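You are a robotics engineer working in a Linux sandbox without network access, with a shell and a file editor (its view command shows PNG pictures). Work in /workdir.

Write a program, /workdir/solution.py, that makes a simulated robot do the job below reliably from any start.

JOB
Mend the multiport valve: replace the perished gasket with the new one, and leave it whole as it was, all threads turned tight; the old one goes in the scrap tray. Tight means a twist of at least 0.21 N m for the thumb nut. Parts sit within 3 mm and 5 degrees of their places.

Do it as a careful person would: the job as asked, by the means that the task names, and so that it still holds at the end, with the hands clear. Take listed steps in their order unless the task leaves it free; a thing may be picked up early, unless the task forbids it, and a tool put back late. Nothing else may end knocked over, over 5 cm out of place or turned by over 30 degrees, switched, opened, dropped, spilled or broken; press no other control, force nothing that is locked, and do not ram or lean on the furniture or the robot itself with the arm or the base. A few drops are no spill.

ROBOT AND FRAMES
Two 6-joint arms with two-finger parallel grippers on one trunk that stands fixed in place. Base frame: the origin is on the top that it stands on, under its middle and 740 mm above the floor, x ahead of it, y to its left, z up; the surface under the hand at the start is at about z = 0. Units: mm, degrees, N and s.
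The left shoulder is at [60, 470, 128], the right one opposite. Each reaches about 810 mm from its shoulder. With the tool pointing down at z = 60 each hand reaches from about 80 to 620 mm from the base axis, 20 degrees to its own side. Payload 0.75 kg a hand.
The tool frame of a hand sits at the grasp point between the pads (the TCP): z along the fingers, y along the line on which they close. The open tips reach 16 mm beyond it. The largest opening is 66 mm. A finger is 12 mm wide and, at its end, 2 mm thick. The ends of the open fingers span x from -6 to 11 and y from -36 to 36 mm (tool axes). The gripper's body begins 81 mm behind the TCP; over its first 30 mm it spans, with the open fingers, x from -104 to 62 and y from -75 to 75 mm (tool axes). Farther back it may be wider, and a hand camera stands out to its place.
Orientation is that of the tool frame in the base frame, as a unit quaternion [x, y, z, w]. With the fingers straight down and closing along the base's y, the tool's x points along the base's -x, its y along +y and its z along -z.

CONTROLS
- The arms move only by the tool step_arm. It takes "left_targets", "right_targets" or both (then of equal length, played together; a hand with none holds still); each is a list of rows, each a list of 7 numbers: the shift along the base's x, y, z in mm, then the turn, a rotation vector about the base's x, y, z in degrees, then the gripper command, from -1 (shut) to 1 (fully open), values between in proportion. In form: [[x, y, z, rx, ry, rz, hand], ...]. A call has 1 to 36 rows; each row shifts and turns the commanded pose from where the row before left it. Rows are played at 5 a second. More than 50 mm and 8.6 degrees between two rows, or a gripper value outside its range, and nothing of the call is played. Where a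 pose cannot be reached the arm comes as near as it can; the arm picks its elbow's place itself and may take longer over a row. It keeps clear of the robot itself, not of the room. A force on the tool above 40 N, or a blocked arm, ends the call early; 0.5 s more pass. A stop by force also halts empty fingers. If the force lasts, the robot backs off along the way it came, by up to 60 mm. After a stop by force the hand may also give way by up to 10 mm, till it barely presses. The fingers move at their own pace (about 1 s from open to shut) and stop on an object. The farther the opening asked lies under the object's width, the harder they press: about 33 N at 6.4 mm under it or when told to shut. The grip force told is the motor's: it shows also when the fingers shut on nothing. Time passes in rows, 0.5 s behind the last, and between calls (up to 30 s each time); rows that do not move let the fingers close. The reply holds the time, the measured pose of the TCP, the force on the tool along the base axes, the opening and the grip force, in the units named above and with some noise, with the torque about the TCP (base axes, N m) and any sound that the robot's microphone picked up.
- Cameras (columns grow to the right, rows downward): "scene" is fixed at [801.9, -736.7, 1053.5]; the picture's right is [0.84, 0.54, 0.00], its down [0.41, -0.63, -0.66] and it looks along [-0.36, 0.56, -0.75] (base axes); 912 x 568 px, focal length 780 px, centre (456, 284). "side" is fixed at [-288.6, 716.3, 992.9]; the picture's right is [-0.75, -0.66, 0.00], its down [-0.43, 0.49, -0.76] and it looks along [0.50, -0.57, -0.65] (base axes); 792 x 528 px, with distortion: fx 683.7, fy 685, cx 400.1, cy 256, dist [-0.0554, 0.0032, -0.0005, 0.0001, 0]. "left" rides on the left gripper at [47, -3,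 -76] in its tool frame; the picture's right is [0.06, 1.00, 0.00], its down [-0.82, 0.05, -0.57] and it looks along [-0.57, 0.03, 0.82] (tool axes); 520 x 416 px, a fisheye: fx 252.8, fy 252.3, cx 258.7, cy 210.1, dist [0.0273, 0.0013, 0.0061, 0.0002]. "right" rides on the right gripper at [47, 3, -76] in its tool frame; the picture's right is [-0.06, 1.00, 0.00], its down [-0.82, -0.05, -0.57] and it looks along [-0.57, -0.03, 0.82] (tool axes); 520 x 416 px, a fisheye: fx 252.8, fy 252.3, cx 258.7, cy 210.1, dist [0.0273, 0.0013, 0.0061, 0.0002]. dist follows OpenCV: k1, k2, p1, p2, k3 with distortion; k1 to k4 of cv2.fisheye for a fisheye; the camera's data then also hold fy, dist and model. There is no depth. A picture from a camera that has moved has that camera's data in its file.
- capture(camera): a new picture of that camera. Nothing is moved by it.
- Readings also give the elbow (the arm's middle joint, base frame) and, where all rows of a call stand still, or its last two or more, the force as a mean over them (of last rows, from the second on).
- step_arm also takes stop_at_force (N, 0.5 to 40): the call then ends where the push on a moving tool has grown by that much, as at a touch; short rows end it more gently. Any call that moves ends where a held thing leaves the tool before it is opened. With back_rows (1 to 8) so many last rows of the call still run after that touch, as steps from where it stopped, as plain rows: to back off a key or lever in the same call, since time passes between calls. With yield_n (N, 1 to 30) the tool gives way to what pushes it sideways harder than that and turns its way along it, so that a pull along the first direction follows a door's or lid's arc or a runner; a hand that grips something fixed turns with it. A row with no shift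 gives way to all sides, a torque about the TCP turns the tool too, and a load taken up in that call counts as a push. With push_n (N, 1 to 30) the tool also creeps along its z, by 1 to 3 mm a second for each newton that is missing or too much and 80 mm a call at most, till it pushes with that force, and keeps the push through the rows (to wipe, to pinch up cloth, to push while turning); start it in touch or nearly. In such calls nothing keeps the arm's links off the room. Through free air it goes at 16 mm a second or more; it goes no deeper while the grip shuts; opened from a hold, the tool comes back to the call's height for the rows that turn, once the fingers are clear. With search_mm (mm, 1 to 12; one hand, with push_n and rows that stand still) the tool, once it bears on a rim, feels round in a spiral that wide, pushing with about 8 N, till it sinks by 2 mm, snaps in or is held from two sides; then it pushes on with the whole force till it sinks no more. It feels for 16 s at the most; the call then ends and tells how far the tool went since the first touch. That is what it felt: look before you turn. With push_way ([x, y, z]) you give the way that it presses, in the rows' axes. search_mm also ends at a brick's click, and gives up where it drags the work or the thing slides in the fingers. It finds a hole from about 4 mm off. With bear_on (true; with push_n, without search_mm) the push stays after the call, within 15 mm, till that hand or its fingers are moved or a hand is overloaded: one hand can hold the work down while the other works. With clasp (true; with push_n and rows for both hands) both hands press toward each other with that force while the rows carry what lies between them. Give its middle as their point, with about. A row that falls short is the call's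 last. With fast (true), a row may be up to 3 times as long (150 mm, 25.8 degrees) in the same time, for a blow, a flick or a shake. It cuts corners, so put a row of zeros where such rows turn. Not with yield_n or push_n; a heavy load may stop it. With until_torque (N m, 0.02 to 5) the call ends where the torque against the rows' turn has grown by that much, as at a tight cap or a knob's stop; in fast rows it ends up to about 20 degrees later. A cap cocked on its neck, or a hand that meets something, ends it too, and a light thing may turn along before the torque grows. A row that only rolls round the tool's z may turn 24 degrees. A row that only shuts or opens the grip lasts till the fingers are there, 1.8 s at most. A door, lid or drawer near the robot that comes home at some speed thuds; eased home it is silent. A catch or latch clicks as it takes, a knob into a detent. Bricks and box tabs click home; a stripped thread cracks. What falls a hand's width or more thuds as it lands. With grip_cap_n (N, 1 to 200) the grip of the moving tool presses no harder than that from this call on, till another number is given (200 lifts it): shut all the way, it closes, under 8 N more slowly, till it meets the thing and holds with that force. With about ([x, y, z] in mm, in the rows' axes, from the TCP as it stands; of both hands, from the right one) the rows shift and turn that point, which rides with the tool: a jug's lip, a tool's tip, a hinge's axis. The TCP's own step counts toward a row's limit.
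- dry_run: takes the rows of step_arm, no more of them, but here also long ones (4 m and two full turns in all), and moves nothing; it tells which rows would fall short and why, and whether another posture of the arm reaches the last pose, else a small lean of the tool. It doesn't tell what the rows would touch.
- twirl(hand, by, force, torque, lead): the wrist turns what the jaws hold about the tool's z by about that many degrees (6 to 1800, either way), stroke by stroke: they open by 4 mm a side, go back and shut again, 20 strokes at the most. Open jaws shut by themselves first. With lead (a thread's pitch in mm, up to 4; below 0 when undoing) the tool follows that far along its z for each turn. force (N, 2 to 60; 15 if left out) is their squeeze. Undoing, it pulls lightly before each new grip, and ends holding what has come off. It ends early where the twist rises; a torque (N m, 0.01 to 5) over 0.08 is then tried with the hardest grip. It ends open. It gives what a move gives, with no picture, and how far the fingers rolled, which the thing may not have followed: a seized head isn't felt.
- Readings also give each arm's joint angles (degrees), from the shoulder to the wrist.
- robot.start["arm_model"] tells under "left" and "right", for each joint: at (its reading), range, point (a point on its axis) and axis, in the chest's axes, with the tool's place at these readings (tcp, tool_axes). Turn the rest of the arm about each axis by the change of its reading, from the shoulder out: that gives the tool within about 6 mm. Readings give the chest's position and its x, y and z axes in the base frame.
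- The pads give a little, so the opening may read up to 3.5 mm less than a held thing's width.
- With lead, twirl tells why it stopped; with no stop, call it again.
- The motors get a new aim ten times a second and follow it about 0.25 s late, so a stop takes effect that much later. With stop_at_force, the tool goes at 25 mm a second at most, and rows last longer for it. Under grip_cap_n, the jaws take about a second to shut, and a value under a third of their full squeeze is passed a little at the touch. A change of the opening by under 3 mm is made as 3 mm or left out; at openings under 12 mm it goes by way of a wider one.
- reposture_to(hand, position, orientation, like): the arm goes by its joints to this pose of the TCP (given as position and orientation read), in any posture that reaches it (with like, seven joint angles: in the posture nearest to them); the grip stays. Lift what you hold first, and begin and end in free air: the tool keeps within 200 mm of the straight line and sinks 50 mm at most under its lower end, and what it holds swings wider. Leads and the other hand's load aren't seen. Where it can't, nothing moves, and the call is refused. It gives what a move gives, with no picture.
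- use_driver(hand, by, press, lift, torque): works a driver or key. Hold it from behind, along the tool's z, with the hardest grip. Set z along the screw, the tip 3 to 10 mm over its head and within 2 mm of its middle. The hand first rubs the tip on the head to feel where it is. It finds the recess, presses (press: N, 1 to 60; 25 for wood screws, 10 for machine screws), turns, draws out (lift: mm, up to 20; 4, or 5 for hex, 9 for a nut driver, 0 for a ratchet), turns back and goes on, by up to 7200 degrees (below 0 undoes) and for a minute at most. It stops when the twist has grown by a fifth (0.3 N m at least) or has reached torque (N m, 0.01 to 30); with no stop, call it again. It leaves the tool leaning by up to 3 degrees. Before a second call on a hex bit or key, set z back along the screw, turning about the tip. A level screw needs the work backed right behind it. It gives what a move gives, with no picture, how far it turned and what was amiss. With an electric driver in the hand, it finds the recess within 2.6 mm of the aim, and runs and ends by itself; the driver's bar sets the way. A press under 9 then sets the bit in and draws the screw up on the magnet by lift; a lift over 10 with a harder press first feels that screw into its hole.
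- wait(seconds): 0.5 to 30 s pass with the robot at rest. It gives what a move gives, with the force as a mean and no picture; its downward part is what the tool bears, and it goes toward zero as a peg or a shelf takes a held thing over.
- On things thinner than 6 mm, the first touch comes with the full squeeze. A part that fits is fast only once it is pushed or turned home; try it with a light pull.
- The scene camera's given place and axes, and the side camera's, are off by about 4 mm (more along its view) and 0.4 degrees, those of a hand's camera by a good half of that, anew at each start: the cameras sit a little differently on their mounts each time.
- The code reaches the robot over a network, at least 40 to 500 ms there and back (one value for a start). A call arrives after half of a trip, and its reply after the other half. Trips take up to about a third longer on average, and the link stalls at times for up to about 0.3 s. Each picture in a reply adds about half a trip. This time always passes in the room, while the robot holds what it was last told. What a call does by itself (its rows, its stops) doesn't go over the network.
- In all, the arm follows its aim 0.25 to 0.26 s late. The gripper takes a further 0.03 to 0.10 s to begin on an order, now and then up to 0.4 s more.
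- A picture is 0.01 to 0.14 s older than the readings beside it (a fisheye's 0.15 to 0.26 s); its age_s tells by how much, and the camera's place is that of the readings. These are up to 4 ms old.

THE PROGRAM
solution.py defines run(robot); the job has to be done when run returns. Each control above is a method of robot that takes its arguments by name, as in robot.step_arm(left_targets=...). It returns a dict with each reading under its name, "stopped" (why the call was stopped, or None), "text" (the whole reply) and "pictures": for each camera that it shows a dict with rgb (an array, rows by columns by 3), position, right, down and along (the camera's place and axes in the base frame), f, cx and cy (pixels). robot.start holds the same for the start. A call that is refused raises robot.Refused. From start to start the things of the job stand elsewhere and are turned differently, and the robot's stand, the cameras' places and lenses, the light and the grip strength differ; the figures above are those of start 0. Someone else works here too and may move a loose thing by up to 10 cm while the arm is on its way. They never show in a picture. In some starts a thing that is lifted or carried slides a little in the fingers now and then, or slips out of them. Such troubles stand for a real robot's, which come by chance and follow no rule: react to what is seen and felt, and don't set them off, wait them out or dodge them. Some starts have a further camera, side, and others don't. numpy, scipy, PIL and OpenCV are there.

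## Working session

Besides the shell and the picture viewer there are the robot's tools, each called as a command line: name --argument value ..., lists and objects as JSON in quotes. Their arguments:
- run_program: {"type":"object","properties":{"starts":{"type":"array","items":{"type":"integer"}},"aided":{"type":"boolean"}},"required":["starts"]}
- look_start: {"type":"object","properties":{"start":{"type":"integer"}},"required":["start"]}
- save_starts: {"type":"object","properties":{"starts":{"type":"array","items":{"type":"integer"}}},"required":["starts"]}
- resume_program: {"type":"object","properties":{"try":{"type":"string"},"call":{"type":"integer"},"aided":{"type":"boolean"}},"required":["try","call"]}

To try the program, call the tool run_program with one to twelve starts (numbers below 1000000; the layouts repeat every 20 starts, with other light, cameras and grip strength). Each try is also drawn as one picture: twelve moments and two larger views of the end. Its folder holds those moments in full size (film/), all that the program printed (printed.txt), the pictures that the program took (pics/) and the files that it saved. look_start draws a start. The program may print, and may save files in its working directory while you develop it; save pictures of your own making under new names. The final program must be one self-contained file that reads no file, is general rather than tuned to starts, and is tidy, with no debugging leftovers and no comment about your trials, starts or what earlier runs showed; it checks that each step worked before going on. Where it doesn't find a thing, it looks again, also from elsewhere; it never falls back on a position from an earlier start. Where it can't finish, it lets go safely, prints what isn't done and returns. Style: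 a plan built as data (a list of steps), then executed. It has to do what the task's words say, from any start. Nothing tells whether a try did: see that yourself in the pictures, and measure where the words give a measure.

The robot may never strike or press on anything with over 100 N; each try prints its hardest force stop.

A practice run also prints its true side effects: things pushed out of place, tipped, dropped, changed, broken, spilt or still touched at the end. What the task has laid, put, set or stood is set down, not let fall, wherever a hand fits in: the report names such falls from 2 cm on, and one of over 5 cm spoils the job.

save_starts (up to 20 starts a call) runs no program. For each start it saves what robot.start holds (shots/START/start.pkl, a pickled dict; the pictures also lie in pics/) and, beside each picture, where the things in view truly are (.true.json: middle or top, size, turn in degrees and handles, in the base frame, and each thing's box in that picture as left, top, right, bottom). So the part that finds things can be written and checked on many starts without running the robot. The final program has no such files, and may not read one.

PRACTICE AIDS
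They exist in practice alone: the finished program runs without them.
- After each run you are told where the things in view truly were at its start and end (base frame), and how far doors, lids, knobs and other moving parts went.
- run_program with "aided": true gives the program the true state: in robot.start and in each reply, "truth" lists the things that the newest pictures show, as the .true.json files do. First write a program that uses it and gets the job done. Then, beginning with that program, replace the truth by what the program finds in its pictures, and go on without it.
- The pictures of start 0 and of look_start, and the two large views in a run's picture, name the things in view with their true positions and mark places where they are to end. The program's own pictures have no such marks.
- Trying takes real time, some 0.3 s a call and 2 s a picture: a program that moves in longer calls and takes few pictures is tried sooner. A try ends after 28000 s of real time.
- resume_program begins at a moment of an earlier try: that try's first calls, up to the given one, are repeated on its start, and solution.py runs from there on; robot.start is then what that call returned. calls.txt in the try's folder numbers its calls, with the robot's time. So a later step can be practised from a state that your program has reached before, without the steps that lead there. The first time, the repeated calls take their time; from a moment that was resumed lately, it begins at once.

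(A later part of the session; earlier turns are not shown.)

```bash
cd /workdir && cat dev/geom.py dev/solid.py dev/fit.py dev/hand.py
```

```text
from dataclasses import dataclass

import cv2
import numpy as np
from scipy.spatial.transform import Rotation


# ---------------------------------------------------------------- poses

def pose(p=(0, 0, 0), R=None):
    """A 4 x 4 pose from a place and a rotation matrix."""
    T = np.eye(4)
    T[:3, 3] = p
    if R is not None:
        T[:3, :3] = R
    return T


def turn(axis, degrees):
    return cv2.Rodrigues(np.radians(degrees) * np.eye(3)["xyz".index(axis)])[0]


def flat(x, y, z=0.0, yaw=0.0):
    """An upright pose."""
    return pose((x, y, z), turn("z", yaw))


def raised(T, height):
    return pose((0, 0, height)) @ T


def inv(T):
    return pose(-T[:3, :3].T @ T[:3, 3], T[:3, :3].T)


def apply(T, points):
    return np.asarray(points, float) @ T[:3, :3].T + T[:3, 3]


def nudge(d):
    """The pose of a six-vector: a shift in mm and a rotation vector in degrees."""
    return pose(d[:3], cv2.Rodrigues(np.radians(np.asarray(d[3:6], float)))[0])


def twist(T):
    """The six-vector of a pose."""
    return np.r_[T[:3, 3], np.degrees(cv2.Rodrigues(T[:3, :3])[0][:, 0])]


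def yaw_of(T):
    return float(np.degrees(np.arctan2(T[1, 0], T[0, 0])))


def tilt_of(T):
    return float(np.degrees(np.arccos(np.clip(T[2, 2], -1, 1))))


def wrap(angle, period=360.0):
    return (angle + period / 2) % period - period / 2


def polar(radius, degrees, z=0.0):
    return np.array([radius * np.cos(np.radians(degrees)), radius * np.sin(np.radians(degrees)), z])


def norm(v):
    return float(np.linalg.norm(v))


# ---------------------------------------------------------------- pictures

class View:
    """A picture and its camera; T is the camera's pose in the base frame."""

    def __init__(self, picture):
        self.rgb = picture["rgb"].astype(np.float32)
        self.height, self.width = self.rgb.shape[:2]
        axes = np.array([picture["right"], picture["down"], picture["along"]], float).T
        self.T = pose(picture["position"], Rotation.from_matrix(axes).as_matrix())
        self.focal = np.array([picture["f"], picture.get("fy", picture["f"])], float)
        self.centre = np.array([picture["cx"], picture["cy"]], float) - 0.5
        self.fisheye = picture.get("model") == "fisheye"
        self.dist = np.array(picture.get("dist", np.zeros(5)), float)
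        self.clear = np.ones((self.height, self.width), np.uint8)
        self.likeness = None

    def _bend(self, r):
        """The lens's factor at an angle (fisheye) or a tangent (other lenses)."""
        k, r2 = self.dist, r * r
        if self.fisheye:
            return 1 + r2 * (k[0] + r2 * (k[1] + r2 * (k[2] + r2 * k[3])))
        return 1 + r2 * (k[0] + r2 * (k[1] + r2 * k[4]))

    def pixels(self, q):
        """Pixels of points given in the camera's frame."""
        side = np.hypot(q[:, 0], q[:, 1]) + 1e-9
        r = np.arctan2(side, q[:, 2]) if self.fisheye else np.minimum(side / np.maximum(q[:, 2], 1e-6), 1.5)
        return self.centre + self.focal * q[:, :2] * (r * self._bend(r) / side)[:, None]

    def rays(self, uv):
        """Unit rays through pixels, in the camera's frame."""
        xy = (np.asarray(uv, float) - self.centre) / self.focal
        seen = np.hypot(xy[:, 0], xy[:, 1]) + 1e-9
        r = seen
        for _ in range(6):
            r = seen / self._bend(r)
        angle = r if self.fisheye else np.arctan(r)
        return np.c_[xy * (np.sin(angle) / seen)[:, None], np.cos(angle)]

    def project(self, points):
        return self.pixels(apply(inv(self.T), np.atleast_2d(points)))

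    def at_height(self, uv, z):
        """Where the rays through these pixels meet the level z."""
        d = self.rays(np.atleast_2d(uv)) @ self.T[:3, :3].T
        return self.T[:3, 3] + d * ((z - self.T[2, 3]) / np.minimum(d[:, 2], -1e-3))[:, None]

    def colours(self, uv, image=None):
        uv = np.asarray(uv, np.float32)
        grid = uv.reshape(len(uv), -1, 2)
        image = self.rgb if image is None else image
        out = cv2.remap(image, grid, None, cv2.INTER_LINEAR, borderMode=cv2.BORDER_REPLICATE)
        return out.reshape(uv.shape[:-1] + image.shape[2:])

    def shows(self, uv):
        """Which pixels lie in the picture and are not hidden by the hand."""
        u, v = np.round(uv[..., 0]).astype(int), np.round(uv[..., 1]).astype(int)
        inside = (u >= 2) & (u < self.width - 2) & (v >= 2) & (v < self.height - 2)
        return inside & (self.clear[np.clip(v, 0, self.height - 1), np.clip(u, 0, self.width - 1)] > 0)
from geom import *


# ---------------------------------------------------------------- solid models

PAINT = {"table": (140, 143, 145), "plate": (180, 180, 180), "beige": (178, 162, 128),
         "black": (54, 56, 58), "blue": (52, 98, 185), "red": (192, 46, 42), "brass": (185, 135, 35),
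         "steel": (190, 190, 190), "card": (165, 118, 76), "white": (225, 222, 210),
         "worn": (120, 98, 62), "pit": (70, 60, 45), "paper": (182, 177, 168)}
PAINTS = list(PAINT)
COLOURS = np.array(list(PAINT.values()), float)


def tube(paint, radius, z0, z1, at=(0, 0), bore=0.0, frame=np.eye(4), edges=True):
    """A cylinder, solid or bored, along the z of its frame."""
    return (True, frame @ pose((at[0], at[1], (z0 + z1) / 2)), (radius, bore, (z1 - z0) / 2), paint, edges)


def prism(paint, corners, z0, z1, frame=np.eye(4), edges=True):
    """An upright prism on a convex polygon, whose corners go round to the left."""
    corners = np.array(corners, float)
    middle = corners.mean(0)
    return (False, frame @ pose((*middle, (z0 + z1) / 2)), (corners - middle, (z1 - z0) / 2), paint, edges)


def block(paint, xs, ys, zs, frame=np.eye(4), edges=True):
    return prism(paint, [(xs[0], ys[0]), (xs[1], ys[0]), (xs[1], ys[1]), (xs[0], ys[1])], *zs, frame, edges)


def cast(solids, eye, rays):
    """Distance, paint and normal of what each ray meets first; the table lies at z = 0."""
    count = len(rays)
    far = np.where(rays[:, 2] < -1e-3, -eye[2] / np.minimum(rays[:, 2], -1e-3), 1e5)
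    paint = np.zeros(count, int)
    normal = np.tile([0.0, 0.0, 1.0], (count, 1))
    for round_, T, size, colour, _ in solids:
        to = T[:3, 3] - eye
        reach2 = size[-1] ** 2 + (size[0] ** 2 if round_ else (size[0] ** 2).sum(1).max())
        along = rays @ to
        near = np.flatnonzero(to @ to - along ** 2 <= reach2)
        if not len(near):
            continue
        o, d = -to @ T[:3, :3], rays[near] @ T[:3, :3]
        d = np.where(np.abs(d) < 1e-9, 1e-9, d)
        t, n = _hit_tube(o, d, *size) if round_ else _hit_prism(o, d, *size)
        first = (t > 0) & (t < far[near])
        near = near[first]
        far[near], paint[near], normal[near] = t[first], PAINTS.index(colour), n[first] @ T[:3, :3].T
    return far, paint, normal


def _normals(corners):
    sides = (np.roll(corners, -1, 0) - corners)[:, ::-1] * [1, -1]
    return sides / np.linalg.norm(sides, axis=1)[:, None]


def _hit_prism(o, d, corners, half):
    sides = _normals(corners)
    faces = np.vstack([np.c_[sides, np.zeros(len(sides))], [0, 0, 1], [0, 0, -1]])
    rate = d @ faces.T + 1e-12
    t = (np.r_[(sides * corners).sum(1), half, half] - faces @ o) / rate
    enter, leave = np.where(rate < 0, t, -np.inf), np.where(rate > 0, t, np.inf)
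    return np.where(enter.max(1) <= leave.min(1), enter.max(1), np.inf), faces[enter.argmax(1)]


def _hit_tube(o, d, radius, bore, half):
    t = (-np.sign(d[:, 2]) * half - o[2]) / d[:, 2]
    r = np.hypot(*(o[:2] + t[:, None] * d[:, :2]).T)
    t = np.where((r <= radius) & (r >= bore), t, np.inf)
    n = -np.sign(d) * [0, 0, 1]
    a, b = (d[:, :2] ** 2).sum(1), d[:, :2] @ o[:2]
    for wall, side in ((radius, -1), (bore, 1)):
        if wall > 0:
            disc = b * b - a * (o[:2] @ o[:2] - wall ** 2)
            tw = (-b + side * np.sqrt(np.maximum(disc, 0))) / a
            p = o + tw[:, None] * d
            hit = (disc > 0) & (np.abs(p[:, 2]) <= half) & (tw > 0) & (tw < t)
            t = np.where(hit, tw, t)
            n[hit] = -side * p[hit] * [1, 1, 0] / wall
    return t, n


def outline(solids, eye, step):
    """Points and tangents, about step mm apart, on the solids' edges as seen from eye."""
    points, tangents = [], []
    for round_, T, size, _, edges in solids:
        if not edges:
            continue
        p, t = [], []

        def line(a, b):
            n = max(1, int(norm(b - a) / step + 0.37))
            p.append(a + (b - a) * ((np.arange(n) + 0.5) / n)[:, None])
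            t.append(np.tile((b - a) / norm(b - a), (n, 1)))

        if round_:
            radius, bore, half = size
            o = (eye - T[:3, 3]) @ T[:3, :3]
            for r in (radius, bore) if bore else (radius,):
                a = np.linspace(0, 2 * np.pi, max(8, int(2 * np.pi * r / step + 0.37)), endpoint=False)
                for z in (half, -half):
                    p.append(np.c_[r * np.cos(a), r * np.sin(a), np.full(len(a), z)])
                    t.append(np.c_[-np.sin(a), np.cos(a), np.zeros(len(a))])
            spread = np.degrees(np.arccos(min(1.0, radius / (norm(o[:2]) + 1e-9))))
            for side in (-spread, spread):
                a = np.degrees(np.arctan2(o[1], o[0])) + side
                line(polar(radius, a, -half), polar(radius, a, half))
        else:
            corners, half = size
            for a, b in zip(corners, np.roll(corners, -1, 0)):
                line(np.r_[a, half], np.r_[b, half])
                if half > 0.2:
                    line(np.r_[a, -half], np.r_[b, -half])
                    line(np.r_[a, -half], np.r_[a, half])
        points.append(apply(T, np.vstack(p)))
        tangents.append(np.vstack(t) @ T[:3, :3].T)
    return np.vstack(points), np.vstack(tangents)


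def distance(solids, points):
    """How far each point is from the nearest of the solids; below 0 inside."""
    nearest = np.full(len(points), np.inf)
    for round_, T, size, _, _ in solids:
        p = (points - T[:3, 3]) @ T[:3, :3]
        if round_:
            r = np.hypot(p[:, 0], p[:, 1])
            side = np.maximum(r - size[0], size[1] - r) if size[1] else r - size[0]
        else:
            sides = _normals(size[0])
            side = (p[:, :2] @ sides.T - (sides * size[0]).sum(1)).max(1)
        end = np.abs(p[:, 2]) - size[-1]
        nearest = np.minimum(nearest, np.where((side > 0) & (end > 0), np.hypot(side, end), np.maximum(side, end)))
    return nearest


def shade(paint, normal):
    """The colour to expect of a surface: upright faces are darker than those that face up."""
    return COLOURS[paint] * (0.68 + 0.32 * normal[:, 2:3])


def placed(solids, T):
    return [(round_, T @ local, *rest) for round_, local, *rest in solids]
from solid import *


# ---------------------------------------------------------------- fitting models to pictures

OPPONENT = np.array([[1, 1, 1], [1, 0, -1], [1, -2, 1]]) * np.array([[1 / 3], [0.9], [0.5]])


def tone(rgb):
    """Log brightness and two log colour ratios; their steps don't depend on light or colour cast."""
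    return np.log(np.maximum(rgb, 0) + 14.0) @ OPPONENT.T


class Thing:
    """A model at a pose. doubt: how far off the pose may be along and about its own axes."""

    def __init__(self, solids, T, doubt=None, edges=True):
        self.solids, self.T, self.edges = solids, T.copy(), edges and any(solid[4] for solid in solids)
        self.doubt = None if doubt is None else np.array(doubt, float)
        self.support, self.seen, self.spread = 0.0, 0, None


class Edges:
    """The model edges that a view should show, with the colours expected on their two sides."""

    def __init__(self, view, things, spacing=4.0):
        eye, to_camera = view.T[:3, 3], inv(view.T)
        world = [s for thing in things for s in placed(thing.solids, thing.T)]
        points, tangents, owner = [], [], []
        for k, thing in enumerate(things):
            if thing.edges:
                away = max(norm(thing.T[:3, 3] + thing.T[:3, :3] @ thing.solids[-1][1][:3, 3] - eye), 60.0)
                p, t = outline(placed(thing.solids, thing.T), eye, spacing * away / view.focal[0])
                points.append(p), tangents.append(t), owner.append(np.full(len(p), k))
        points, tangents, owner = np.vstack(points), np.vstack(tangents), np.concatenate(owner)
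        q = apply(to_camera, points)
        uv = view.pixels(q)
        way = view.pixels(apply(to_camera, points + 0.05 * tangents)) - uv
        length = np.linalg.norm(way, axis=1)
        away = np.linalg.norm(q, axis=1)
        normal = way[:, ::-1] * [1, -1] / (length[:, None] + 1e-12)
        keep = (q[:, 2] > 5) & (length * away / view.focal[0] > 0.012)
        keep &= view.shows(uv + 3 * normal) & view.shows(uv - 3 * normal)
        keep[keep] = cast(world, eye, (points[keep] - eye) / away[keep, None])[0] > away[keep] - 0.25
        index = np.flatnonzero(keep)
        sides = np.vstack([uv[index] + s * normal[index] for s in (-2.0, -0.4, 0.4, 2.0)])
        _, paint, facing = cast(world, eye, view.rays(sides) @ view.T[:3, :3].T)
        far_a, a, b, far_b = np.split(tone(shade(paint, facing)), 4)
        size = np.linalg.norm(b - a, axis=1)
        clean = np.linalg.norm(far_a - a, axis=1) + np.linalg.norm(far_b - b, axis=1) < 0.45 * size
        good = (size > 0.12) & clean
        index = index[good]
        self.source = index
        self.points, self.uv, self.normal, self.owner = points[index], uv[index], normal[index], owner[index]
        self.sides = (far_a[good], far_b[good])
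        self.step = (far_b - far_a)[good]
        paint = np.split(paint, 4)
        self.paints = np.c_[paint[1], paint[2]][good]

    def response(self, before, after):
        """From 0 to 1: how like the expected step the one from before to after is."""
        size = np.linalg.norm(self.step, axis=1)[:, None]
        d = after - before
        along = np.einsum("nkc,nc->nk", d, self.step) / size
        across = np.sqrt(np.maximum((d * d).sum(2) - along ** 2, 0))
        return np.clip((along - 0.7 * across) / (0.5 * size + 0.04), 0, 1)

    def match(self, view, reach):
        """For each edge point, how far along its normal the picture's edge lies, and a weight."""
        offsets = np.arange(-reach - 3, reach + 3.01, 0.5)
        line = self.uv[:, None] + offsets[None, :, None] * self.normal[:, None]
        across = self.normal[:, None, ::-1] * [1, -1]
        rgb = sum(view.colours(line + k * across) for k in (-1.0, 0.0, 1.0)) / 3
        tones = tone(rgb)
        before, after = (tones[:, 1:-11] + tones[:, 2:-10]) / 2, (tones[:, 10:-2] + tones[:, 11:-1]) / 2
        like = self.response(before, after) * view.shows(line[:, 6:-6])
        change = rgb[:, 10:-2] - rgb[:, 2:-10]
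        change /= np.linalg.norm(change, axis=2, keepdims=True) + 1e-6
        slopes = [((rgb[:, 7 + k:len(offsets) - 5 + k] - rgb[:, 5 + k:len(offsets) - 7 + k]) * change).sum(2)
                  for k in (-1, 0, 1)]
        peak = (slopes[1] >= slopes[0]) & (slopes[1] > slopes[2]) & (slopes[1] > 1.5)
        middle = offsets[6:-6]
        score = like * peak * (1 - 0.5 * (middle / (reach + 0.5)) ** 2) * slopes[1].clip(0) ** 0.25
        rows, best = np.arange(len(score)), score.argmax(1)
        lo, mid, hi = (s[rows, best] for s in slopes)
        fine = 0.25 * (hi - lo) / np.maximum(2 * mid - lo - hi, 1e-6)
        weight = np.where(score[rows, best] > 0, like[rows, best] * np.clip(mid / 12, 0, 1), 0)
        return middle[best] + np.clip(fine, -0.5, 0.5), weight

    def best_shift(self, view, reach, which=None):
        """The shift in pixels, reach at most, that lays the edges best on the picture, and its score."""
        chosen = np.arange(len(self.uv)) if which is None else np.flatnonzero(self.owner == which)
        chosen = chosen[::max(1, len(chosen) // 250)]
        if not len(chosen):
            return np.zeros(2), 0.0
        tones = tone(cv2.GaussianBlur(view.rgb, (0, 0), 0.8)).astype(np.float32)
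        steps = np.arange(-reach, reach + 0.1, 2.0)
        shifts = np.stack(np.meshgrid(steps, steps), -1).reshape(-1, 2)
        at, normal = self.uv[chosen, None] + shifts, self.normal[chosen, None]
        whole, self.step = self.step, self.step[chosen]
        like = self.response(view.colours(at - 2.2 * normal, tones), view.colours(at + 2.2 * normal, tones))
        self.step = whole
        score = (like * view.shows(at)).mean(0)
        return shifts[score.argmax()], float(score.max())


def aim_camera(view, things, reach, which=None):
    """Turn a view's camera so that the model falls on what the picture shows."""
    edges = Edges(view, things, 6.0)
    shift, score = edges.best_shift(view, reach, which)
    if score > 0:
        middle = edges.uv.mean(0)
        expected, found = view.rays([middle, middle + shift])
        view.T = view.T @ nudge(np.r_[0, 0, 0, np.degrees(np.cross(found, expected))])
    return score


def fit(view, things, doubt=None, reaches=(6, 4, 2.5, 2), pivot=np.eye(4), spacing=4.0):
    """Move the camera (by doubt, about pivot in its frame) and the doubtful things onto the picture's edges."""
    loose = [k for k, thing in enumerate(things) if thing.doubt is not None]
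    doubts = np.concatenate([np.full(6, 1e-6) if doubt is None else np.array(doubt, float)]
                            + [things[k].doubt for k in loose]).clip(1e-6)
    home = [view.T @ pivot] + [things[k].T.copy() for k in loose]
    x, back = np.zeros(len(doubts)), inv(pivot)
    info = np.diag(doubts ** -2.0)
    for reach in reaches:
        edges = Edges(view, things, spacing)
        if len(edges.uv) < 8:
            return None
        offset, weight = edges.match(view, reach)
        goal = (edges.uv * edges.normal).sum(1) + offset
        mine = [edges.owner == k for k in loose]
        local = [apply(inv(things[k].T), edges.points[m]) for k, m in zip(loose, mine)]

        def misfit(x):
            points = edges.points.copy()
            for j, m in enumerate(mine):
                points[m] = apply(home[j + 1] @ nudge(x[6 * j + 6:6 * j + 12]), local[j])
            uv = view.pixels(apply(inv(home[0] @ nudge(x[:6]) @ back), points))
            return (uv * edges.normal).sum(1) - goal

        r = misfit(x)
        J = np.zeros((len(r), len(x)))
        for i in np.flatnonzero(doubts > 1e-5):
            J[:, i] = (misfit(x + 0.01 * np.eye(len(x))[i]) - r) / 0.01
        dx = np.zeros(len(x))
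        for scale in np.geomspace(reach, max(0.25 * reach, 0.6), 6):
            w = weight / (1 + ((r + J @ dx) / scale) ** 2) ** 2 / max(scale, 1.0) ** 2
            info = J.T @ (J * w[:, None]) + np.diag(doubts ** -2.0)
            dx = -np.linalg.solve(info, J.T @ (w * r) + x / doubts ** 2)
        x = x + dx
        view.T = home[0] @ nudge(x[:6]) @ back
        for j, k in enumerate(loose):
            things[k].T = home[j + 1] @ nudge(x[6 * j + 6:6 * j + 12])
    edges.miss, edges.weight = r + J @ dx, weight
    agree = (np.abs(edges.miss) < 1.0) & (weight > 0.15)
    covariance = np.linalg.inv(info)
    spread = np.sqrt(np.diag(covariance))
    view.spread, view.covariance = spread[:6], covariance[:6, :6]
    for k, thing in enumerate(things):
        thing.seen = int((agree & (edges.owner == k)).sum())
        thing.support = thing.seen / max(1, int((edges.owner == k).sum()))
        if k in loose:
            thing.spread = spread[6 * loose.index(k) + 6:][:6]
    return edges
from fit import *


# ---------------------------------------------------------------- the hand in its own camera

FINGER_EDGES = np.array([[[9.8, -0.18, 16.45], [0.12, 0.08, 15.79]],
                         [[-2.74, -0.42, 11.48], [-22.38, -5.89, -42.95]],
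                         [[9.54, -4.4, 11.18], [17.03, -20.26, -25.8]]])
FINGER_SHAPE = np.array([[18.6, -23.6, -33.0], [9.2, -2.4, 16.6], [10.2, 0.1, 16.6], [-1.0, 0.2, 16.0],
                         [-26.0, -6.7, -53.0], [-22.0, -6.0, -80.0]])


def mount_of(side):
    """The hand camera's nominal pose in the tool frame."""
    s = 1 if side == "right" else -1
    axes = np.array([[-0.0602 * s, -0.8168, -0.5738], [0.9982, -0.0493 * s, -0.0346 * s], [0.0, -0.5748, 0.8183]])
    return pose((47.0, 2.85 * s, -75.6), Rotation.from_matrix(axes).as_matrix())


def hide_fingers(view, mount, gap):
    """Mark the fingers, the hand and the dark rim of the lens as hiding the picture."""
    view.clear[:] = 0
    cv2.circle(view.clear, tuple(int(c) for c in view.centre), int(1.1 * view.focal[0]), 1, -1)
    view.clear[385:] = 0
    t = np.linspace(0, 1, 8)[:, None, None]
    shape = (FINGER_SHAPE[:-1] * (1 - t) + FINGER_SHAPE[1:] * t).transpose(1, 0, 2).reshape(-1, 3)
    for side, rim in ((1, -50), (-1, view.width + 50)):
        uv = view.pixels(apply(inv(mount), (shape - [0, gap / 2, 0]) * [1, side, 1]))
        corners = [[uv[-1, 0], 500], [rim, 500], [rim, uv[0, 1] - 6]]
        polygon = np.round(np.vstack([uv, corners])).astype(np.int32)
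        cv2.fillPoly(view.clear, [polygon], 0)
        cv2.polylines(view.clear, [polygon], True, 0, 3)


def fit_mount(shots, mount):
    """The hand camera's true pose in the tool frame, from the fingers' edges in (view, gap) pairs."""
    t = np.linspace(0.1, 0.9, 16)[:, None, None]
    line = (FINGER_EDGES[:, 0] * (1 - t) + FINGER_EDGES[:, 1] * t).reshape(-1, 3)
    way = np.tile(FINGER_EDGES[:, 1] - FINGER_EDGES[:, 0], (16, 1))
    outward = np.tile([1, 1, -1], 16)
    doubt, x = np.array([2.5, 2.5, 2.5, 0.1, 0.1, 0.15]), np.zeros(6)
    for reach in (20, 14, 8, 4, 2):
        rows = []
        for view, gap in shots:
            for side in (1, -1):
                points = (line - [0, gap / 2, 0]) * [1, side, 1]
                uv = view.pixels(apply(inv(mount @ nudge(x)), points))
                normal = (view.pixels(apply(inv(mount @ nudge(x)), points + 0.002 * way * [1, side, 1])) - uv)
                normal = normal[:, ::-1] * [1, -1] * (side * outward / np.linalg.norm(normal, axis=1))[:, None]
                offsets = np.arange(-reach - 3, reach + 3.01, 0.5)
                grey = view.colours(uv[:, None] + offsets[None, :, None] * normal[:, None]).mean(2)
                slope, inner, outer = grey[:, 2:] - grey[:, :-2], grey[:, :-12], grey[:, 12:]
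                k, best = np.arange(len(uv)), (slope[:, 5:-5] / (inner + 15) ** 1.5).argmax(1)
                lo, mid, hi = (slope[k, best + j] for j in (4, 5, 6))
                miss = -offsets[6:-6][best] - np.clip(0.25 * (hi - lo) / np.maximum(2 * mid - lo - hi, 1e-6), -0.5, 0.5)
                J = [((view.pixels(apply(inv(mount @ nudge(x + 0.01 * e)), points)) - uv) * normal).sum(1) / 0.01
                     for e in np.eye(6)]
                rows.append(np.c_[np.array(J).T, miss][(outer[k, best] > 1.6 * inner[k, best]) & (mid > 4)])
        rows, dx = np.vstack(rows), np.zeros(6)
        J, miss = rows[:, :6], rows[:, 6]
        for scale in np.geomspace(reach, max(0.15 * reach, 0.4), 8):
            w = 1 / (1 + ((miss + J @ dx) / scale) ** 2) ** 2 / max(scale, 0.7) ** 2
            dx = -np.linalg.solve(J.T @ (J * w[:, None]) + np.diag(doubt ** -2), J.T @ (w * miss) + x / doubt ** 2)
        x = x + dx
    say('mount', x, float((np.abs(miss + J @ dx) < 0.7).sum() / (96 * len(shots))))  # DEV
    return mount @ nudge(x)
```

```bash
cd /workdir && ls runs | tail -8; sed -n '/step 21 /,$p' runs/022_start12/say.txt | cut -c1-220 | head -90
```

```text
021_start0
021_start1
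021_start12
021_start3
022_start0
022_start1
022_start12
022_start3
==== step 21 fit_in ('lever',) #576 t=1605 real 894 cpu 52
#578 t=1610 look right arm [0. 0. 0. 0. 0. 0.] lever:90/0.81 body:47/0.65
       lever moved [ 1.2  0.7 -0.6 -0.2  0.  -0.4] at [ 388.  -174.6    0.8] y46 t3.0 true [355, -194, 9] y45 t4 err [14.4  0.5  0.4]
#581 t=1615 took lever right T [ 388.9 -172.6   19. ] head 46 lean 3 q [ 44.  22. 102.   0.  52.  -2.] gap 28.90
#584 t=1619 look right arm [0. 0. 0. 0. 0. 0.] lever:85/0.90 body:40/0.58
       lever moved [ 0.3  0.4  0.3 -0.7 -1.4  0.2] at [ 389.  -174.4   42.4] y46 t4.7 true [356, -194, 51] y45 t5 err [14.2  0.6 -0.8]
#586 t=1624 look right arm [ 0.1  0.  -0.2 -0.  -0.   0. ] lever:83/0.85 cover:110/0.89 old gasket:110/0.83 nut 1:45/0.98 nut 2:68/0.84 nut 3:67/0.83 tray:48/0.53 body:135/0.94
       lever moved [-0.5  0.2  0.5  0.5  1.6 -0.1] at [201.3  -1.9 167.5] y1 t1.3 true [164, -1, 178] y0 t1 err [11.6 -1.2  0.1]
#588 t=1627 look right arm [-0.1 -0.   0.1 -0.  -0.   0. ] lever:76/0.81 cover:124/0.81 old gasket:100/0.88 nut 1:65/0.96 nut 2:83/0.86 nut 3:81/0.83 tray:38/0.51 body:172/0.87
       lever moved [-0.1 -0.1  0.1  0.   0.5 -0.2] at [201.1  -1.7 147.5] y0 t0.5 true [164, -1, 157] y0 t2 err [11.2 -1.   0.7]
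#593 t=1634    sink 14.0 [ 0.   0.7 12.7] F [4.0, 11.0, 2.4]
#594 t=1635    sink 11.5 [ 0.3  0.7 10.8] F [3.4, 12.4, 2.3]
#595 t=1636    sink 9.0 [0.5 0.8 9.3] F [2.5, 12.5, 1.3]
#597 t=1639    sink -0.3 [0.2 0.4 1.3] F [0.8, 5.3, 10.8]
#598 t=1640    sink -2.7 [0.2 0.7 1.3] F [1.3, 2.3, 11.8]
#606 t=1653 look right arm [ 0.1  0.   0.  -0.   0.  -0. ] lever:94/0.82 cover:141/0.83 old gasket:102/0.88 nut 1:61/0.80 nut 2:73/0.91 nut 3:68/0.82 tray:58/0.65 body:157/0.88
       lever moved [-0.5 -0.6  0.9 -0.1 -0.  -0.8] at [201.   -1.3 131.4] y-0 t1.3 true [164, 0, 139] y0 t5 err [11.  -1.4  2.2]
misfit lever 0.61 2.36 1.20 -0.77 False
PRINT fit_in lever: the lever does not sit in its place
#610 t=1657 look right arm [ 0.2 -0.  -0.1  0.   0.  -0. ] lever:126/0.86 cover:133/0.80 old gasket:32/0.89 nut 1:74/0.94 nut 2:71/0.91 nut 3:60/0.90 tray:43/0.66 body:129/0.90
       lever moved [ 0.5  0.  -0.7 -0.1 -0.1  0.9] at [201.6  -1.2 130.7] y1 t1.2 true [164, 0, 139] y0 t5 err [11.5 -1.8  1.4]
#613 t=1662 took lever right T [203.1  -1.9 152. ] head 21 lean 1 q [75. 25. 69.  1. 83. 53.] gap 28.10
#616 t=1666 look right arm [-0.1 -0.   0.1  0.  -0.  -0. ] lever:84/0.83 cover:115/0.88 rotor:11/0.92 old gasket:35/0.88 nut 1:21/0.95 nut 2:72/0.91 nut 3:60/0.88 tray:44/0.67 body:118/0.91
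       lever moved [ 1.3 -1.2  0.9 -1.4 -0.4  2.3] at [203.9  -2.2 173.7] y3 t1.0 true [165, -2, 184] y2 t3 err [12.8 -1.5 -0.7]
#618 t=1668 look right arm [-0.1 -0.1 -0.   0.  -0.   0. ] lever:80/0.82 cover:118/0.88 rotor:7/0.88 old gasket:35/0.88 nut 1:34/0.97 nut 2:73/0.89 nut 3:64/0.91 tray:38/0.58 body:137/0.91
       lever moved [ 0.2 -0.1  0.1 -0.6 -0.5 -0. ] at [200.8  -0.4 165.7] y1 t0.6 true [163, 1, 176] y0 t2 err [11.7 -1.8 -0.5]
#620 t=1671 look right arm [ 0.2  0.   0.  -0.   0.   0. ] lever:81/0.84 cover:128/0.78 old gasket:26/0.90 nut 1:67/0.94 nut 2:91/0.94 nut 3:80/0.89 tray:44/0.64 body:142/0.86
       lever moved [-0.2 -0.2  0.  -0.5 -0.3 -0. ] at [202.1  -3.1 142.9] y0 t1.2 true [164, -2, 154] y0 t2 err [12.1 -1.1 -1.2]
#622 t=1674    sink 14.0 [-0.3 -0.4 14.3] F [-2.1, -8.3, -1.9]
#623 t=1676    sink 11.5 [ 0.6 -0.2 10. ] F [-1.2, -5.5, -0.8]
#624 t=1677    sink 9.0 [0.6 0.1 9.9] F [2.7, 8.7, 0.9]
#626 t=1680    sink 2.2 [0.5 0.1 4.4] F [2.9, 11.3, 2.1]
#627 t=1681    sink -0.2 [0.2 0.4 0.7] F [1.0, -0.1, 2.5]
#628 t=1682    sink -2.6 [0.2 0.5 0.7] F [-0.2, 0.0, 7.1]
#636 t=1694 look right arm [ 0.   0.1 -0.  -0.   0.  -0. ] lever:97/0.79 cover:138/0.85 old gasket:31/0.94 nut 1:72/0.91 nut 2:77/0.96 nut 3:64/0.96 tray:37/0.61 body:141/0.92
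       lever moved [-0.8  0.3  0.5 -0.1 -0.2  1. ] at [201.3  -0.9 130.3] y2 t0.8 true [164, 0, 139] y0 t5 err [11.2 -1.9  1.1]
misfit lever 0.76 1.28 0.77 1.14 False
PRINT fit_in lever: the lever does not sit in its place
#640 t=1699 look right arm [-0.1 -0.  -0.1  0.  -0.  -0. ] lever:96/0.81 cover:134/0.81 old gasket:31/0.89 nut 1:67/0.91 nut 2:69/0.91 nut 3:63/0.93 tray:41/0.65 body:130/0.93
       lever moved [-0.1  0.   0.  -0.3 -0.  -0. ] at [201.2  -0.9 130.3] y2 t0.6 true [164, 0, 139] y0 t5 err [11.1 -1.8  1.1]
#646 t=1708 took lever right T [204.1   0.3 147.2] head 22 lean 1 q [75. 26. 68.  0. 83. 53.] gap 28.40
#649 t=1713 look right arm [ 0.2 -0.  -0.  -0.   0.   0. ] lever:90/0.87 cover:111/0.80 rotor:8/1.00 old gasket:33/0.97 nut 1:24/1.00 nut 2:75/0.91 nut 3:63/0.91 tray:41/0.65 body:115/0.91
       lever moved [ 1.   0.1  0.6  0.1 -2.3  0.1] at [202.1  -1.2 170.7] y2 t2.8 true [164, -1, 180] y1 t5 err [11.7 -1.2 -0.5]
#651 t=1715 look right arm [-0.2  0.1  0.  -0.  -0.  -0. ] lever:88/0.85 cover:109/0.86 rotor:11/1.00 old gasket:39/0.87 nut 1:30/1.00 nut 2:71/0.93 nut 3:66/0.97 tray:44/0.65 body:125/0.95
       lever moved [ 0.2  0.1  0.1 -0.2 -1.  -0.2] at [202.2  -0.6 171.1] y0 t1.0 true [164, 1, 181] y0 t2 err [12.  -1.7 -0.4]
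#653 t=1718 look right arm [-0.  -0.2  0.   0.  -0.   0. ] lever:88/0.87 cover:129/0.77 old gasket:24/0.89 nut 1:61/0.94 nut 2:89/0.90 nut 3:85/0.89 tray:43/0.64 body:142/0.93
       lever moved [ 0.1 -0.3  0.  -0.9 -0.3  0.1] at [201.4  -1.5 145.2] y0 t0.9 true [164, 0, 156] y0 t1 err [11.3 -1.5 -0.9]
#656 t=1723    sink 14.0 [-0.9 -1.2 14.8] F [-1.1, -3.8, 0.2]
#657 t=1724    sink 11.5 [ 0.5 -0.2 12.7] F [0.1, 0.1, 2.4]
#658 t=1725    sink 9.0 [ 0.1 -0.5  9. ] F [0.8, 2.7, 3.5]
#660 t=1728    sink 2.1 [ 0.5 -0.1  3.9] F [-2.3, -7.3, -2.2]
#661 t=1730    sink -0.2 [0.1 0.1 1. ] F [0.6, 1.3, 3.0]
#662 t=1731    sink -2.6 [0.4 0.7 0.4] F [1.5, 4.9, 9.5]
#670 t=1743 look right arm [ 0.   0.   0.1 -0.   0.  -0. ] lever:102/0.77 cover:139/0.84 old gasket:27/0.96 nut 1:75/0.90 nut 2:82/0.99 nut 3:67/0.92 tray:39/0.65 body:142/0.93
       lever moved [-0.6 -0.   0.6 -0.1 -0.3  2.4] at [201.4  -1.1 130.4] y3 t1.2 true [164, -1, 139] y2 t5 err [11.3 -1.6  1.1]
misfit lever 0.58 1.35 1.18 2.24 False
PRINT fit_in lever: the lever does not sit in its place
#674 t=1748 look right arm [ 0. -0. -0.  0. -0. -0.] lever:121/0.87 cover:129/0.84 old gasket:26/0.90 nut 1:68/0.89 nut 2:67/0.87 nut 3:60/0.91 tray:40/0.65 body:120/0.92
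       lever moved [-0.1 -0.1  0.2 -0.1 -0.1 -0.1] at [201.2  -1.2 130.5] y3 t1.2 true [164, -1, 139] y2 t5 err [11.2 -1.6  1.2]
#677 t=1753 took lever right T [203.6   0.  151. ] head 23 lean 1 q [75. 25. 69.  0. 83. 52.] gap 28.40
#680 t=1757 look right arm [ 0.  -0.1  0.   0.   0.  -0. ] lever:83/0.83 cover:109/0.83 rotor:9/0.90 old gasket:27/0.90 nut 1:25/1.00 nut 2:64/0.84 nut 3:61/0.90 tray:39/0.63 body:119/0.91
       lever moved [ 0.8  0.3 -0.1 -0.5 -1.4  1. ] at [201.9  -0.8 170.9] y4 t2.1 true [164, -1, 180] y3 t4 err [11.6 -1.6  0. ]
#682 t=1759 look right arm [-0.1  0.2 -0.2 -0.  -0.  -0. ] lever:81/0.72 cover:105/0.83 rotor:8/0.80 old gasket:37/0.82 nut 1:37/1.00 nut 2:76/0.97 nut 3:66/0.97 tray:45/0.66 body:126/0.95
       lever moved [ 0.4  0.  -0.  -1.  -1.1 -0.2] at [202.1  -1.3 168.1] y1 t1.7 true [164, 0, 179] y0 t2 err [11.9 -1.4 -1.4]
#684 t=1762 look right arm [ 0.1 -0.2  0.1  0.   0.   0. ] lever:81/0.72 cover:133/0.81 old gasket:20/0.95 nut 1:52/0.87 nut 2:89/0.91 nut 3:80/0.91 tray:39/0.60 body:142/0.90
       lever moved [ 0.1 -0.4  0.2 -0.5 -0.6 -0.1] at [201.3  -2.2 144.8] y1 t0.8 true [163, -1, 155] y0 t2 err [12.2 -1.4 -0.5]
#687 t=1767    sink 14.0 [-0.2 -0.4 13. ] F [3.8, 12.2, 2.1]
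#688 t=1768    sink 11.5 [-0.1  0.1 12.2] F [0.7, 2.1, 3.8]
#689 t=1769    sink 9.0 [0.2 0.3 9.9] F [-0.3, 0.8, 3.3]
#691 t=1772    sink 0.9 [0.4 0.4 2.3] F [-0.4, 1.6, 3.4]
#692 t=1773    sink -1.1 [0.5 0.4 0.6] F [0.7, 2.3, 7.9]
#693 t=1774    sink -3.0 [0.5 0.3 0.2] F [0.7, 4.0, 10.5]
#701 t=1787 look right arm [-0.1  0.2 -0.  -0.  -0.  -0. ] lever:100/0.81 cover:131/0.81 old gasket:26/0.93 nut 1:71/0.91 nut 2:69/0.88 nut 3:67/0.93 tray:38/0.63 body:137/0.93
       lever moved [-0.8  0.2  0.8 -0.1 -0.2  0.4] at [201.2  -1.1 130.1] y1 t1.0 true [164, 0, 139] y0 t5 err [11.1 -1.7  0.8]
misfit lever 0.63 1.10 0.97 0.31 False
PRINT fit_in lever: the lever does not sit in its place
#705 t=1791 look right arm [ 0.1 -0.  -0.1  0.   0.  -0. ] lever:103/0.86 cover:135/0.82 old gasket:34/0.85 nut 1:68/0.89 nut 2:71/0.91 nut 3:62/0.91 tray:44/0.67 body:125/0.90
       lever moved [-0.  -0.1  0.3 -0.1 -0.1 -0.1] at [201.1  -1.2 130.4] y1 t0.9 true [164, 0, 139] y0 t5 err [11.  -1.7  1.1]
#709 t=1798 took lever right T [204.2   0.3 150.2] head 21 lean 1 q [75. 26. 68.  0. 83. 53.] gap 28.60
#712 t=1802 look right arm [-0.  -0.1 -0.   0.   0.   0. ] lever:85/0.84 cover:116/0.85 rotor:7/1.00 old gasket:35/0.95 nut 1:29/1.00 nut 2:70/0.90 nut 3:63/0.93 tray:43/0.65 body:114/0.89
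       lever moved [ 0.6  0.1  0.2 -0.3 -2.8 -0.1] at [201.3  -2.2 169.1] y1 t3.4 true [163, -1, 178] y0 t5 err [11.8 -1.5 -0.5]
#714 t=1804 look right arm [-0. -0.  0.  0. -0.  0.] lever:85/0.82 cover:104/0.86 rotor:7/1.00 old gasket:39/0.91 nut 1:35/0.95 nut 2:71/0.95 nut 3:61/0.92 tray:45/0.67 body:129/0.94
       lever moved [ 0.  -0.  -0.1 -0.4 -0.4  0. ] at [202.2  -1.9 171.6] y1 t0.5 true [164, -1, 182] y0 t2 err [12.1 -1.1 -0.6]
#716 t=1807 look right arm [ 0.  -0.   0.2 -0.   0.   0. ] lever:83/0.81 cover:129/0.80 old gasket:20/1.00 nut 1:47/0.90 nut 2:85/0.89 nut 3:78/0.88 tray:39/0.61 body:134/0.88
       lever moved [ 0.1 -0.1  0.1 -0.3 -0.7 -0.2] at [201.3  -1.  146.2] y1 t0.8 true [163, 0, 156] y0 t2 err [12.2 -1.3 -0.2]
#719 t=1812    sink 14.0 [ 0.  -0.7 14.4] F [3.6, 8.6, 2.0]
#720 t=1813    sink 11.5 [ 0.1 -0.8  9.1] F [2.5, 7.1, 1.9]
#721 t=1814    sink 9.0 [0.4 0.2 9.3] F [-2.7, -11.8, -2.4]
#723 t=1817    sink 1.2 [ 0.3 -0.8  0.8] F [4.1, 14.5, 1.9]
#724 t=1818    sink -0.8 [ 0.4 -0.3  0.8] F [3.5, 12.0, 4.8]
```

```bash
cd /workdir && grep -n "==== step\|PRINT" runs/022_start12/say.txt | cut -c1-200; sed -n '/step 15 /,/step 16 /p' runs/022_start12/say.txt | cut -c1-200 | tail -32
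```

```text
1:==== step 0 survey () #0 t=0 real 0 cpu 1
22:==== step 1 park ('lever',) #30 t=66 real 47 cpu 12
36:==== step 2 unscrew ('nut 1',) #49 t=98 real 67 cpu 14
54:==== step 3 park ('nut 1',) #76 t=228 real 141 cpu 16
67:==== step 4 unscrew ('nut 2',) #97 t=259 real 160 cpu 18
107:==== step 5 park ('nut 2',) #143 t=446 real 254 cpu 19
120:==== step 6 unscrew ('nut 3',) #161 t=473 real 269 cpu 21
156:==== step 7 park ('nut 3',) #201 t=650 real 360 cpu 23
162:PRINT park nut 3: the nut 3 is not seen in the fingers
170:==== step 8 park ('cover',) #222 t=681 real 378 cpu 25
182:==== step 9 park ('rotor',) #240 t=715 real 397 cpu 27
195:==== step 10 scrap ('old gasket',) #259 t=749 real 416 cpu 28
212:==== step 11 fit_in ('new gasket',) #279 t=783 real 439 cpu 31
227:PRINT fit_in new gasket: the new gasket is not seen in the fingers
245:==== step 12 fit_in ('rotor',) #323 t=847 real 482 cpu 35
263:==== step 13 fit_in ('cover',) #351 t=894 real 511 cpu 37
285:==== step 14 fit_in ('nut 1',) #379 t=941 real 544 cpu 40
303:==== step 15 screw ('nut 1',) #404 t=980 real 567 cpu 43
326:==== step 16 fit_in ('nut 2',) #434 t=1115 real 639 cpu 44
344:==== step 17 screw ('nut 2',) #458 t=1154 real 660 cpu 46
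389:==== step 18 fit_in ('nut 3',) #504 t=1353 real 766 cpu 47
397:PRINT fit_in nut 3: the nut 3 is not seen in the fingers
410:==== step 19 screw ('nut 3',) #532 t=1398 real 791 cpu 50
452:==== step 20 align ('rotor',) #574 t=1601 real 892 cpu 52
456:==== step 21 fit_in ('lever',) #576 t=1605 real 894 cpu 52
474:PRINT fit_in lever: the lever does not sit in its place
493:PRINT fit_in lever: the lever does not sit in its place
512:PRINT fit_in lever: the lever does not sit in its place
531:PRINT fit_in lever: the lever does not sit in its place
550:PRINT fit_in lever: the lever does not sit in its place
551:PRINT Not done from step 21
==== step 15 screw ('nut 1',) #404 t=980 real 567 cpu 43
#406 t=983 look right arm [ 0.1  0.1  0.  -0.   0.  -0. ] lever:23/1.00 cover:167/0.74 rotor:46/0.87 nut 1:68/0.84 nut 2:44/0.85 nut 3:51/0.91 body:98/0.80
       nut 1 moved [ 0.2 -0.2  0.4 -0.1 -0.2 -0. ] at [285.9  -1.   87.9] y0 t0.4 true [274, 0, 110] y146 t0 err [11.9 -0.9  0.9]
#408 t=990    swing open yaw 590 turns 6.00 tq 0.00 off [ 0.6  0.   0.8 -0.1 -0.4  0. ] gap 42.10 F [0.8, 2.7, 1.0] 
#410 t=1001    swing shut yaw 260 turns 5.08 tq 0.03 off [-0.   0.6  0.4  0.2 -0.   0. ] gap 27.30 F [2.2, 6.5, 1.9] 
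#412 t=1011    swing open yaw 590 turns 5.08 tq 0.01 off [ 0.2  0.1 -1.4 -0.1  0.1 -0. ] gap 42.40 F [5.4, 12.6, 1.8] 
#413 t=1019    swing shut yaw 260 turns 4.17 tq 0.05 off [-0.  -0.1 -1.4  0.   0.  -0. ] gap 27.80 F [4.1, 8.1, 9.5] 
#415 t=1029    swing open yaw 589 turns 4.17 tq -0.02 off [-0.5  0.8 -1.   0.  -0.1  0. ] gap 41.60 F [4.8, 11.3, 2.6] 
#416 t=1037    swing shut yaw 261 turns 3.26 tq -0.01 off [ 0.1  1.2 -0.6  0.4 -0.3  0. ] gap 27.80 F [0.0, -2.0, 5.4] 
#418 t=1047    swing open yaw 590 turns 3.26 tq -0.03 off [ 0.1 -0.8 -0.5 -0.2 -0.  -0. ] gap 41.60 F [5.1, 11.2, 0.1] 
#420 t=1057    swing shut yaw 261 turns 2.34 tq 0.01 off [-0.  -0.6 -0.7 -0.2  0.1  0. ] gap 27.50 F [2.8, 8.0, 0.4] 
#421 t=1064    swing open yaw 590 turns 2.34 tq -0.03 off [-0.6  0.2  3.8  0.3 -0.2 -0. ] gap 41.60 F [-0.5, -0.5, -0.8] 
#423 t=1075    swing shut yaw 260 turns 1.43 tq 0.03 off [-0.  -0.3  3.8  0.1 -0.2  0. ] gap 27.30 F [1.8, 4.1, -10.2] 
#425 t=1085    swing open yaw 590 turns 1.43 tq -0.00 off [ 1.   0.1 -0.8 -0.2 -0.1 -0. ] gap 42.40 F [6.6, 13.2, 2.0] 
#426 t=1093    swing shut yaw 260 turns 0.51 tq -0.00 off [ 0.1  0.6 -0.6 -0.3 -0.1 -0. ] gap 27.50 F [4.4, 9.1, 7.8] 
#427 t=1100    swing open yaw 590 turns 0.51 tq -0.01 off [ 0.4  0.9  6.   0.6 -0.3 -0. ] gap 41.60 F [-2.4, -3.2, -2.8] 
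  #428 t=1106.4 step_arm ['stopped in row 29 (right hand): the torque grew by the amount asked; the commanded pose is now the measured one'] STOPPED stopped in row 29 (right hand): the torque grew by 
#428 t=1106    swing shut yaw 367 turns -0.11 tq -0.37 off [-0.5 -0.6  5.5  0.5 -0.8 -0. ] gap 27.50 F [0.0, 2.2, 1.5] STOP
#429 t=1108    swing shut yaw 363 turns -0.12 tq 0.50 off [-0.8 -0.5  5.3  0.8  0.2  0. ] gap 27.30 F [7.6, 15.6, -5.1] 
#431 t=1111    swing open yaw 427 turns -0.12 tq -0.00 off [-0.5  0.  -8.5 -0.6 -0.5 -0. ] gap 42.40 F [-1.8, -4.9, -3.9] 
#434 t=1115 look right arm [ 0.   0.1  0.  -0.   0.   0. ] lever:21/0.91 cover:156/0.69 rotor:48/0.83 nut 1:74/0.87 nut 2:49/0.91 nut 3:57/0.97 body:89/0.77
       nut 1 moved [-0.4 -0.2  0.4 -0.1  0.   0.1] at [285.7  -0.7  81.4] y1 t0.1 true [274, 0, 104] y104 t0 err [11.7 -0.7  0.4]
screwed nut 1 -0.12 0.36 True
==== step 16 fit_in ('nut 2',) #434 t=1115 real 639 cpu 44
```

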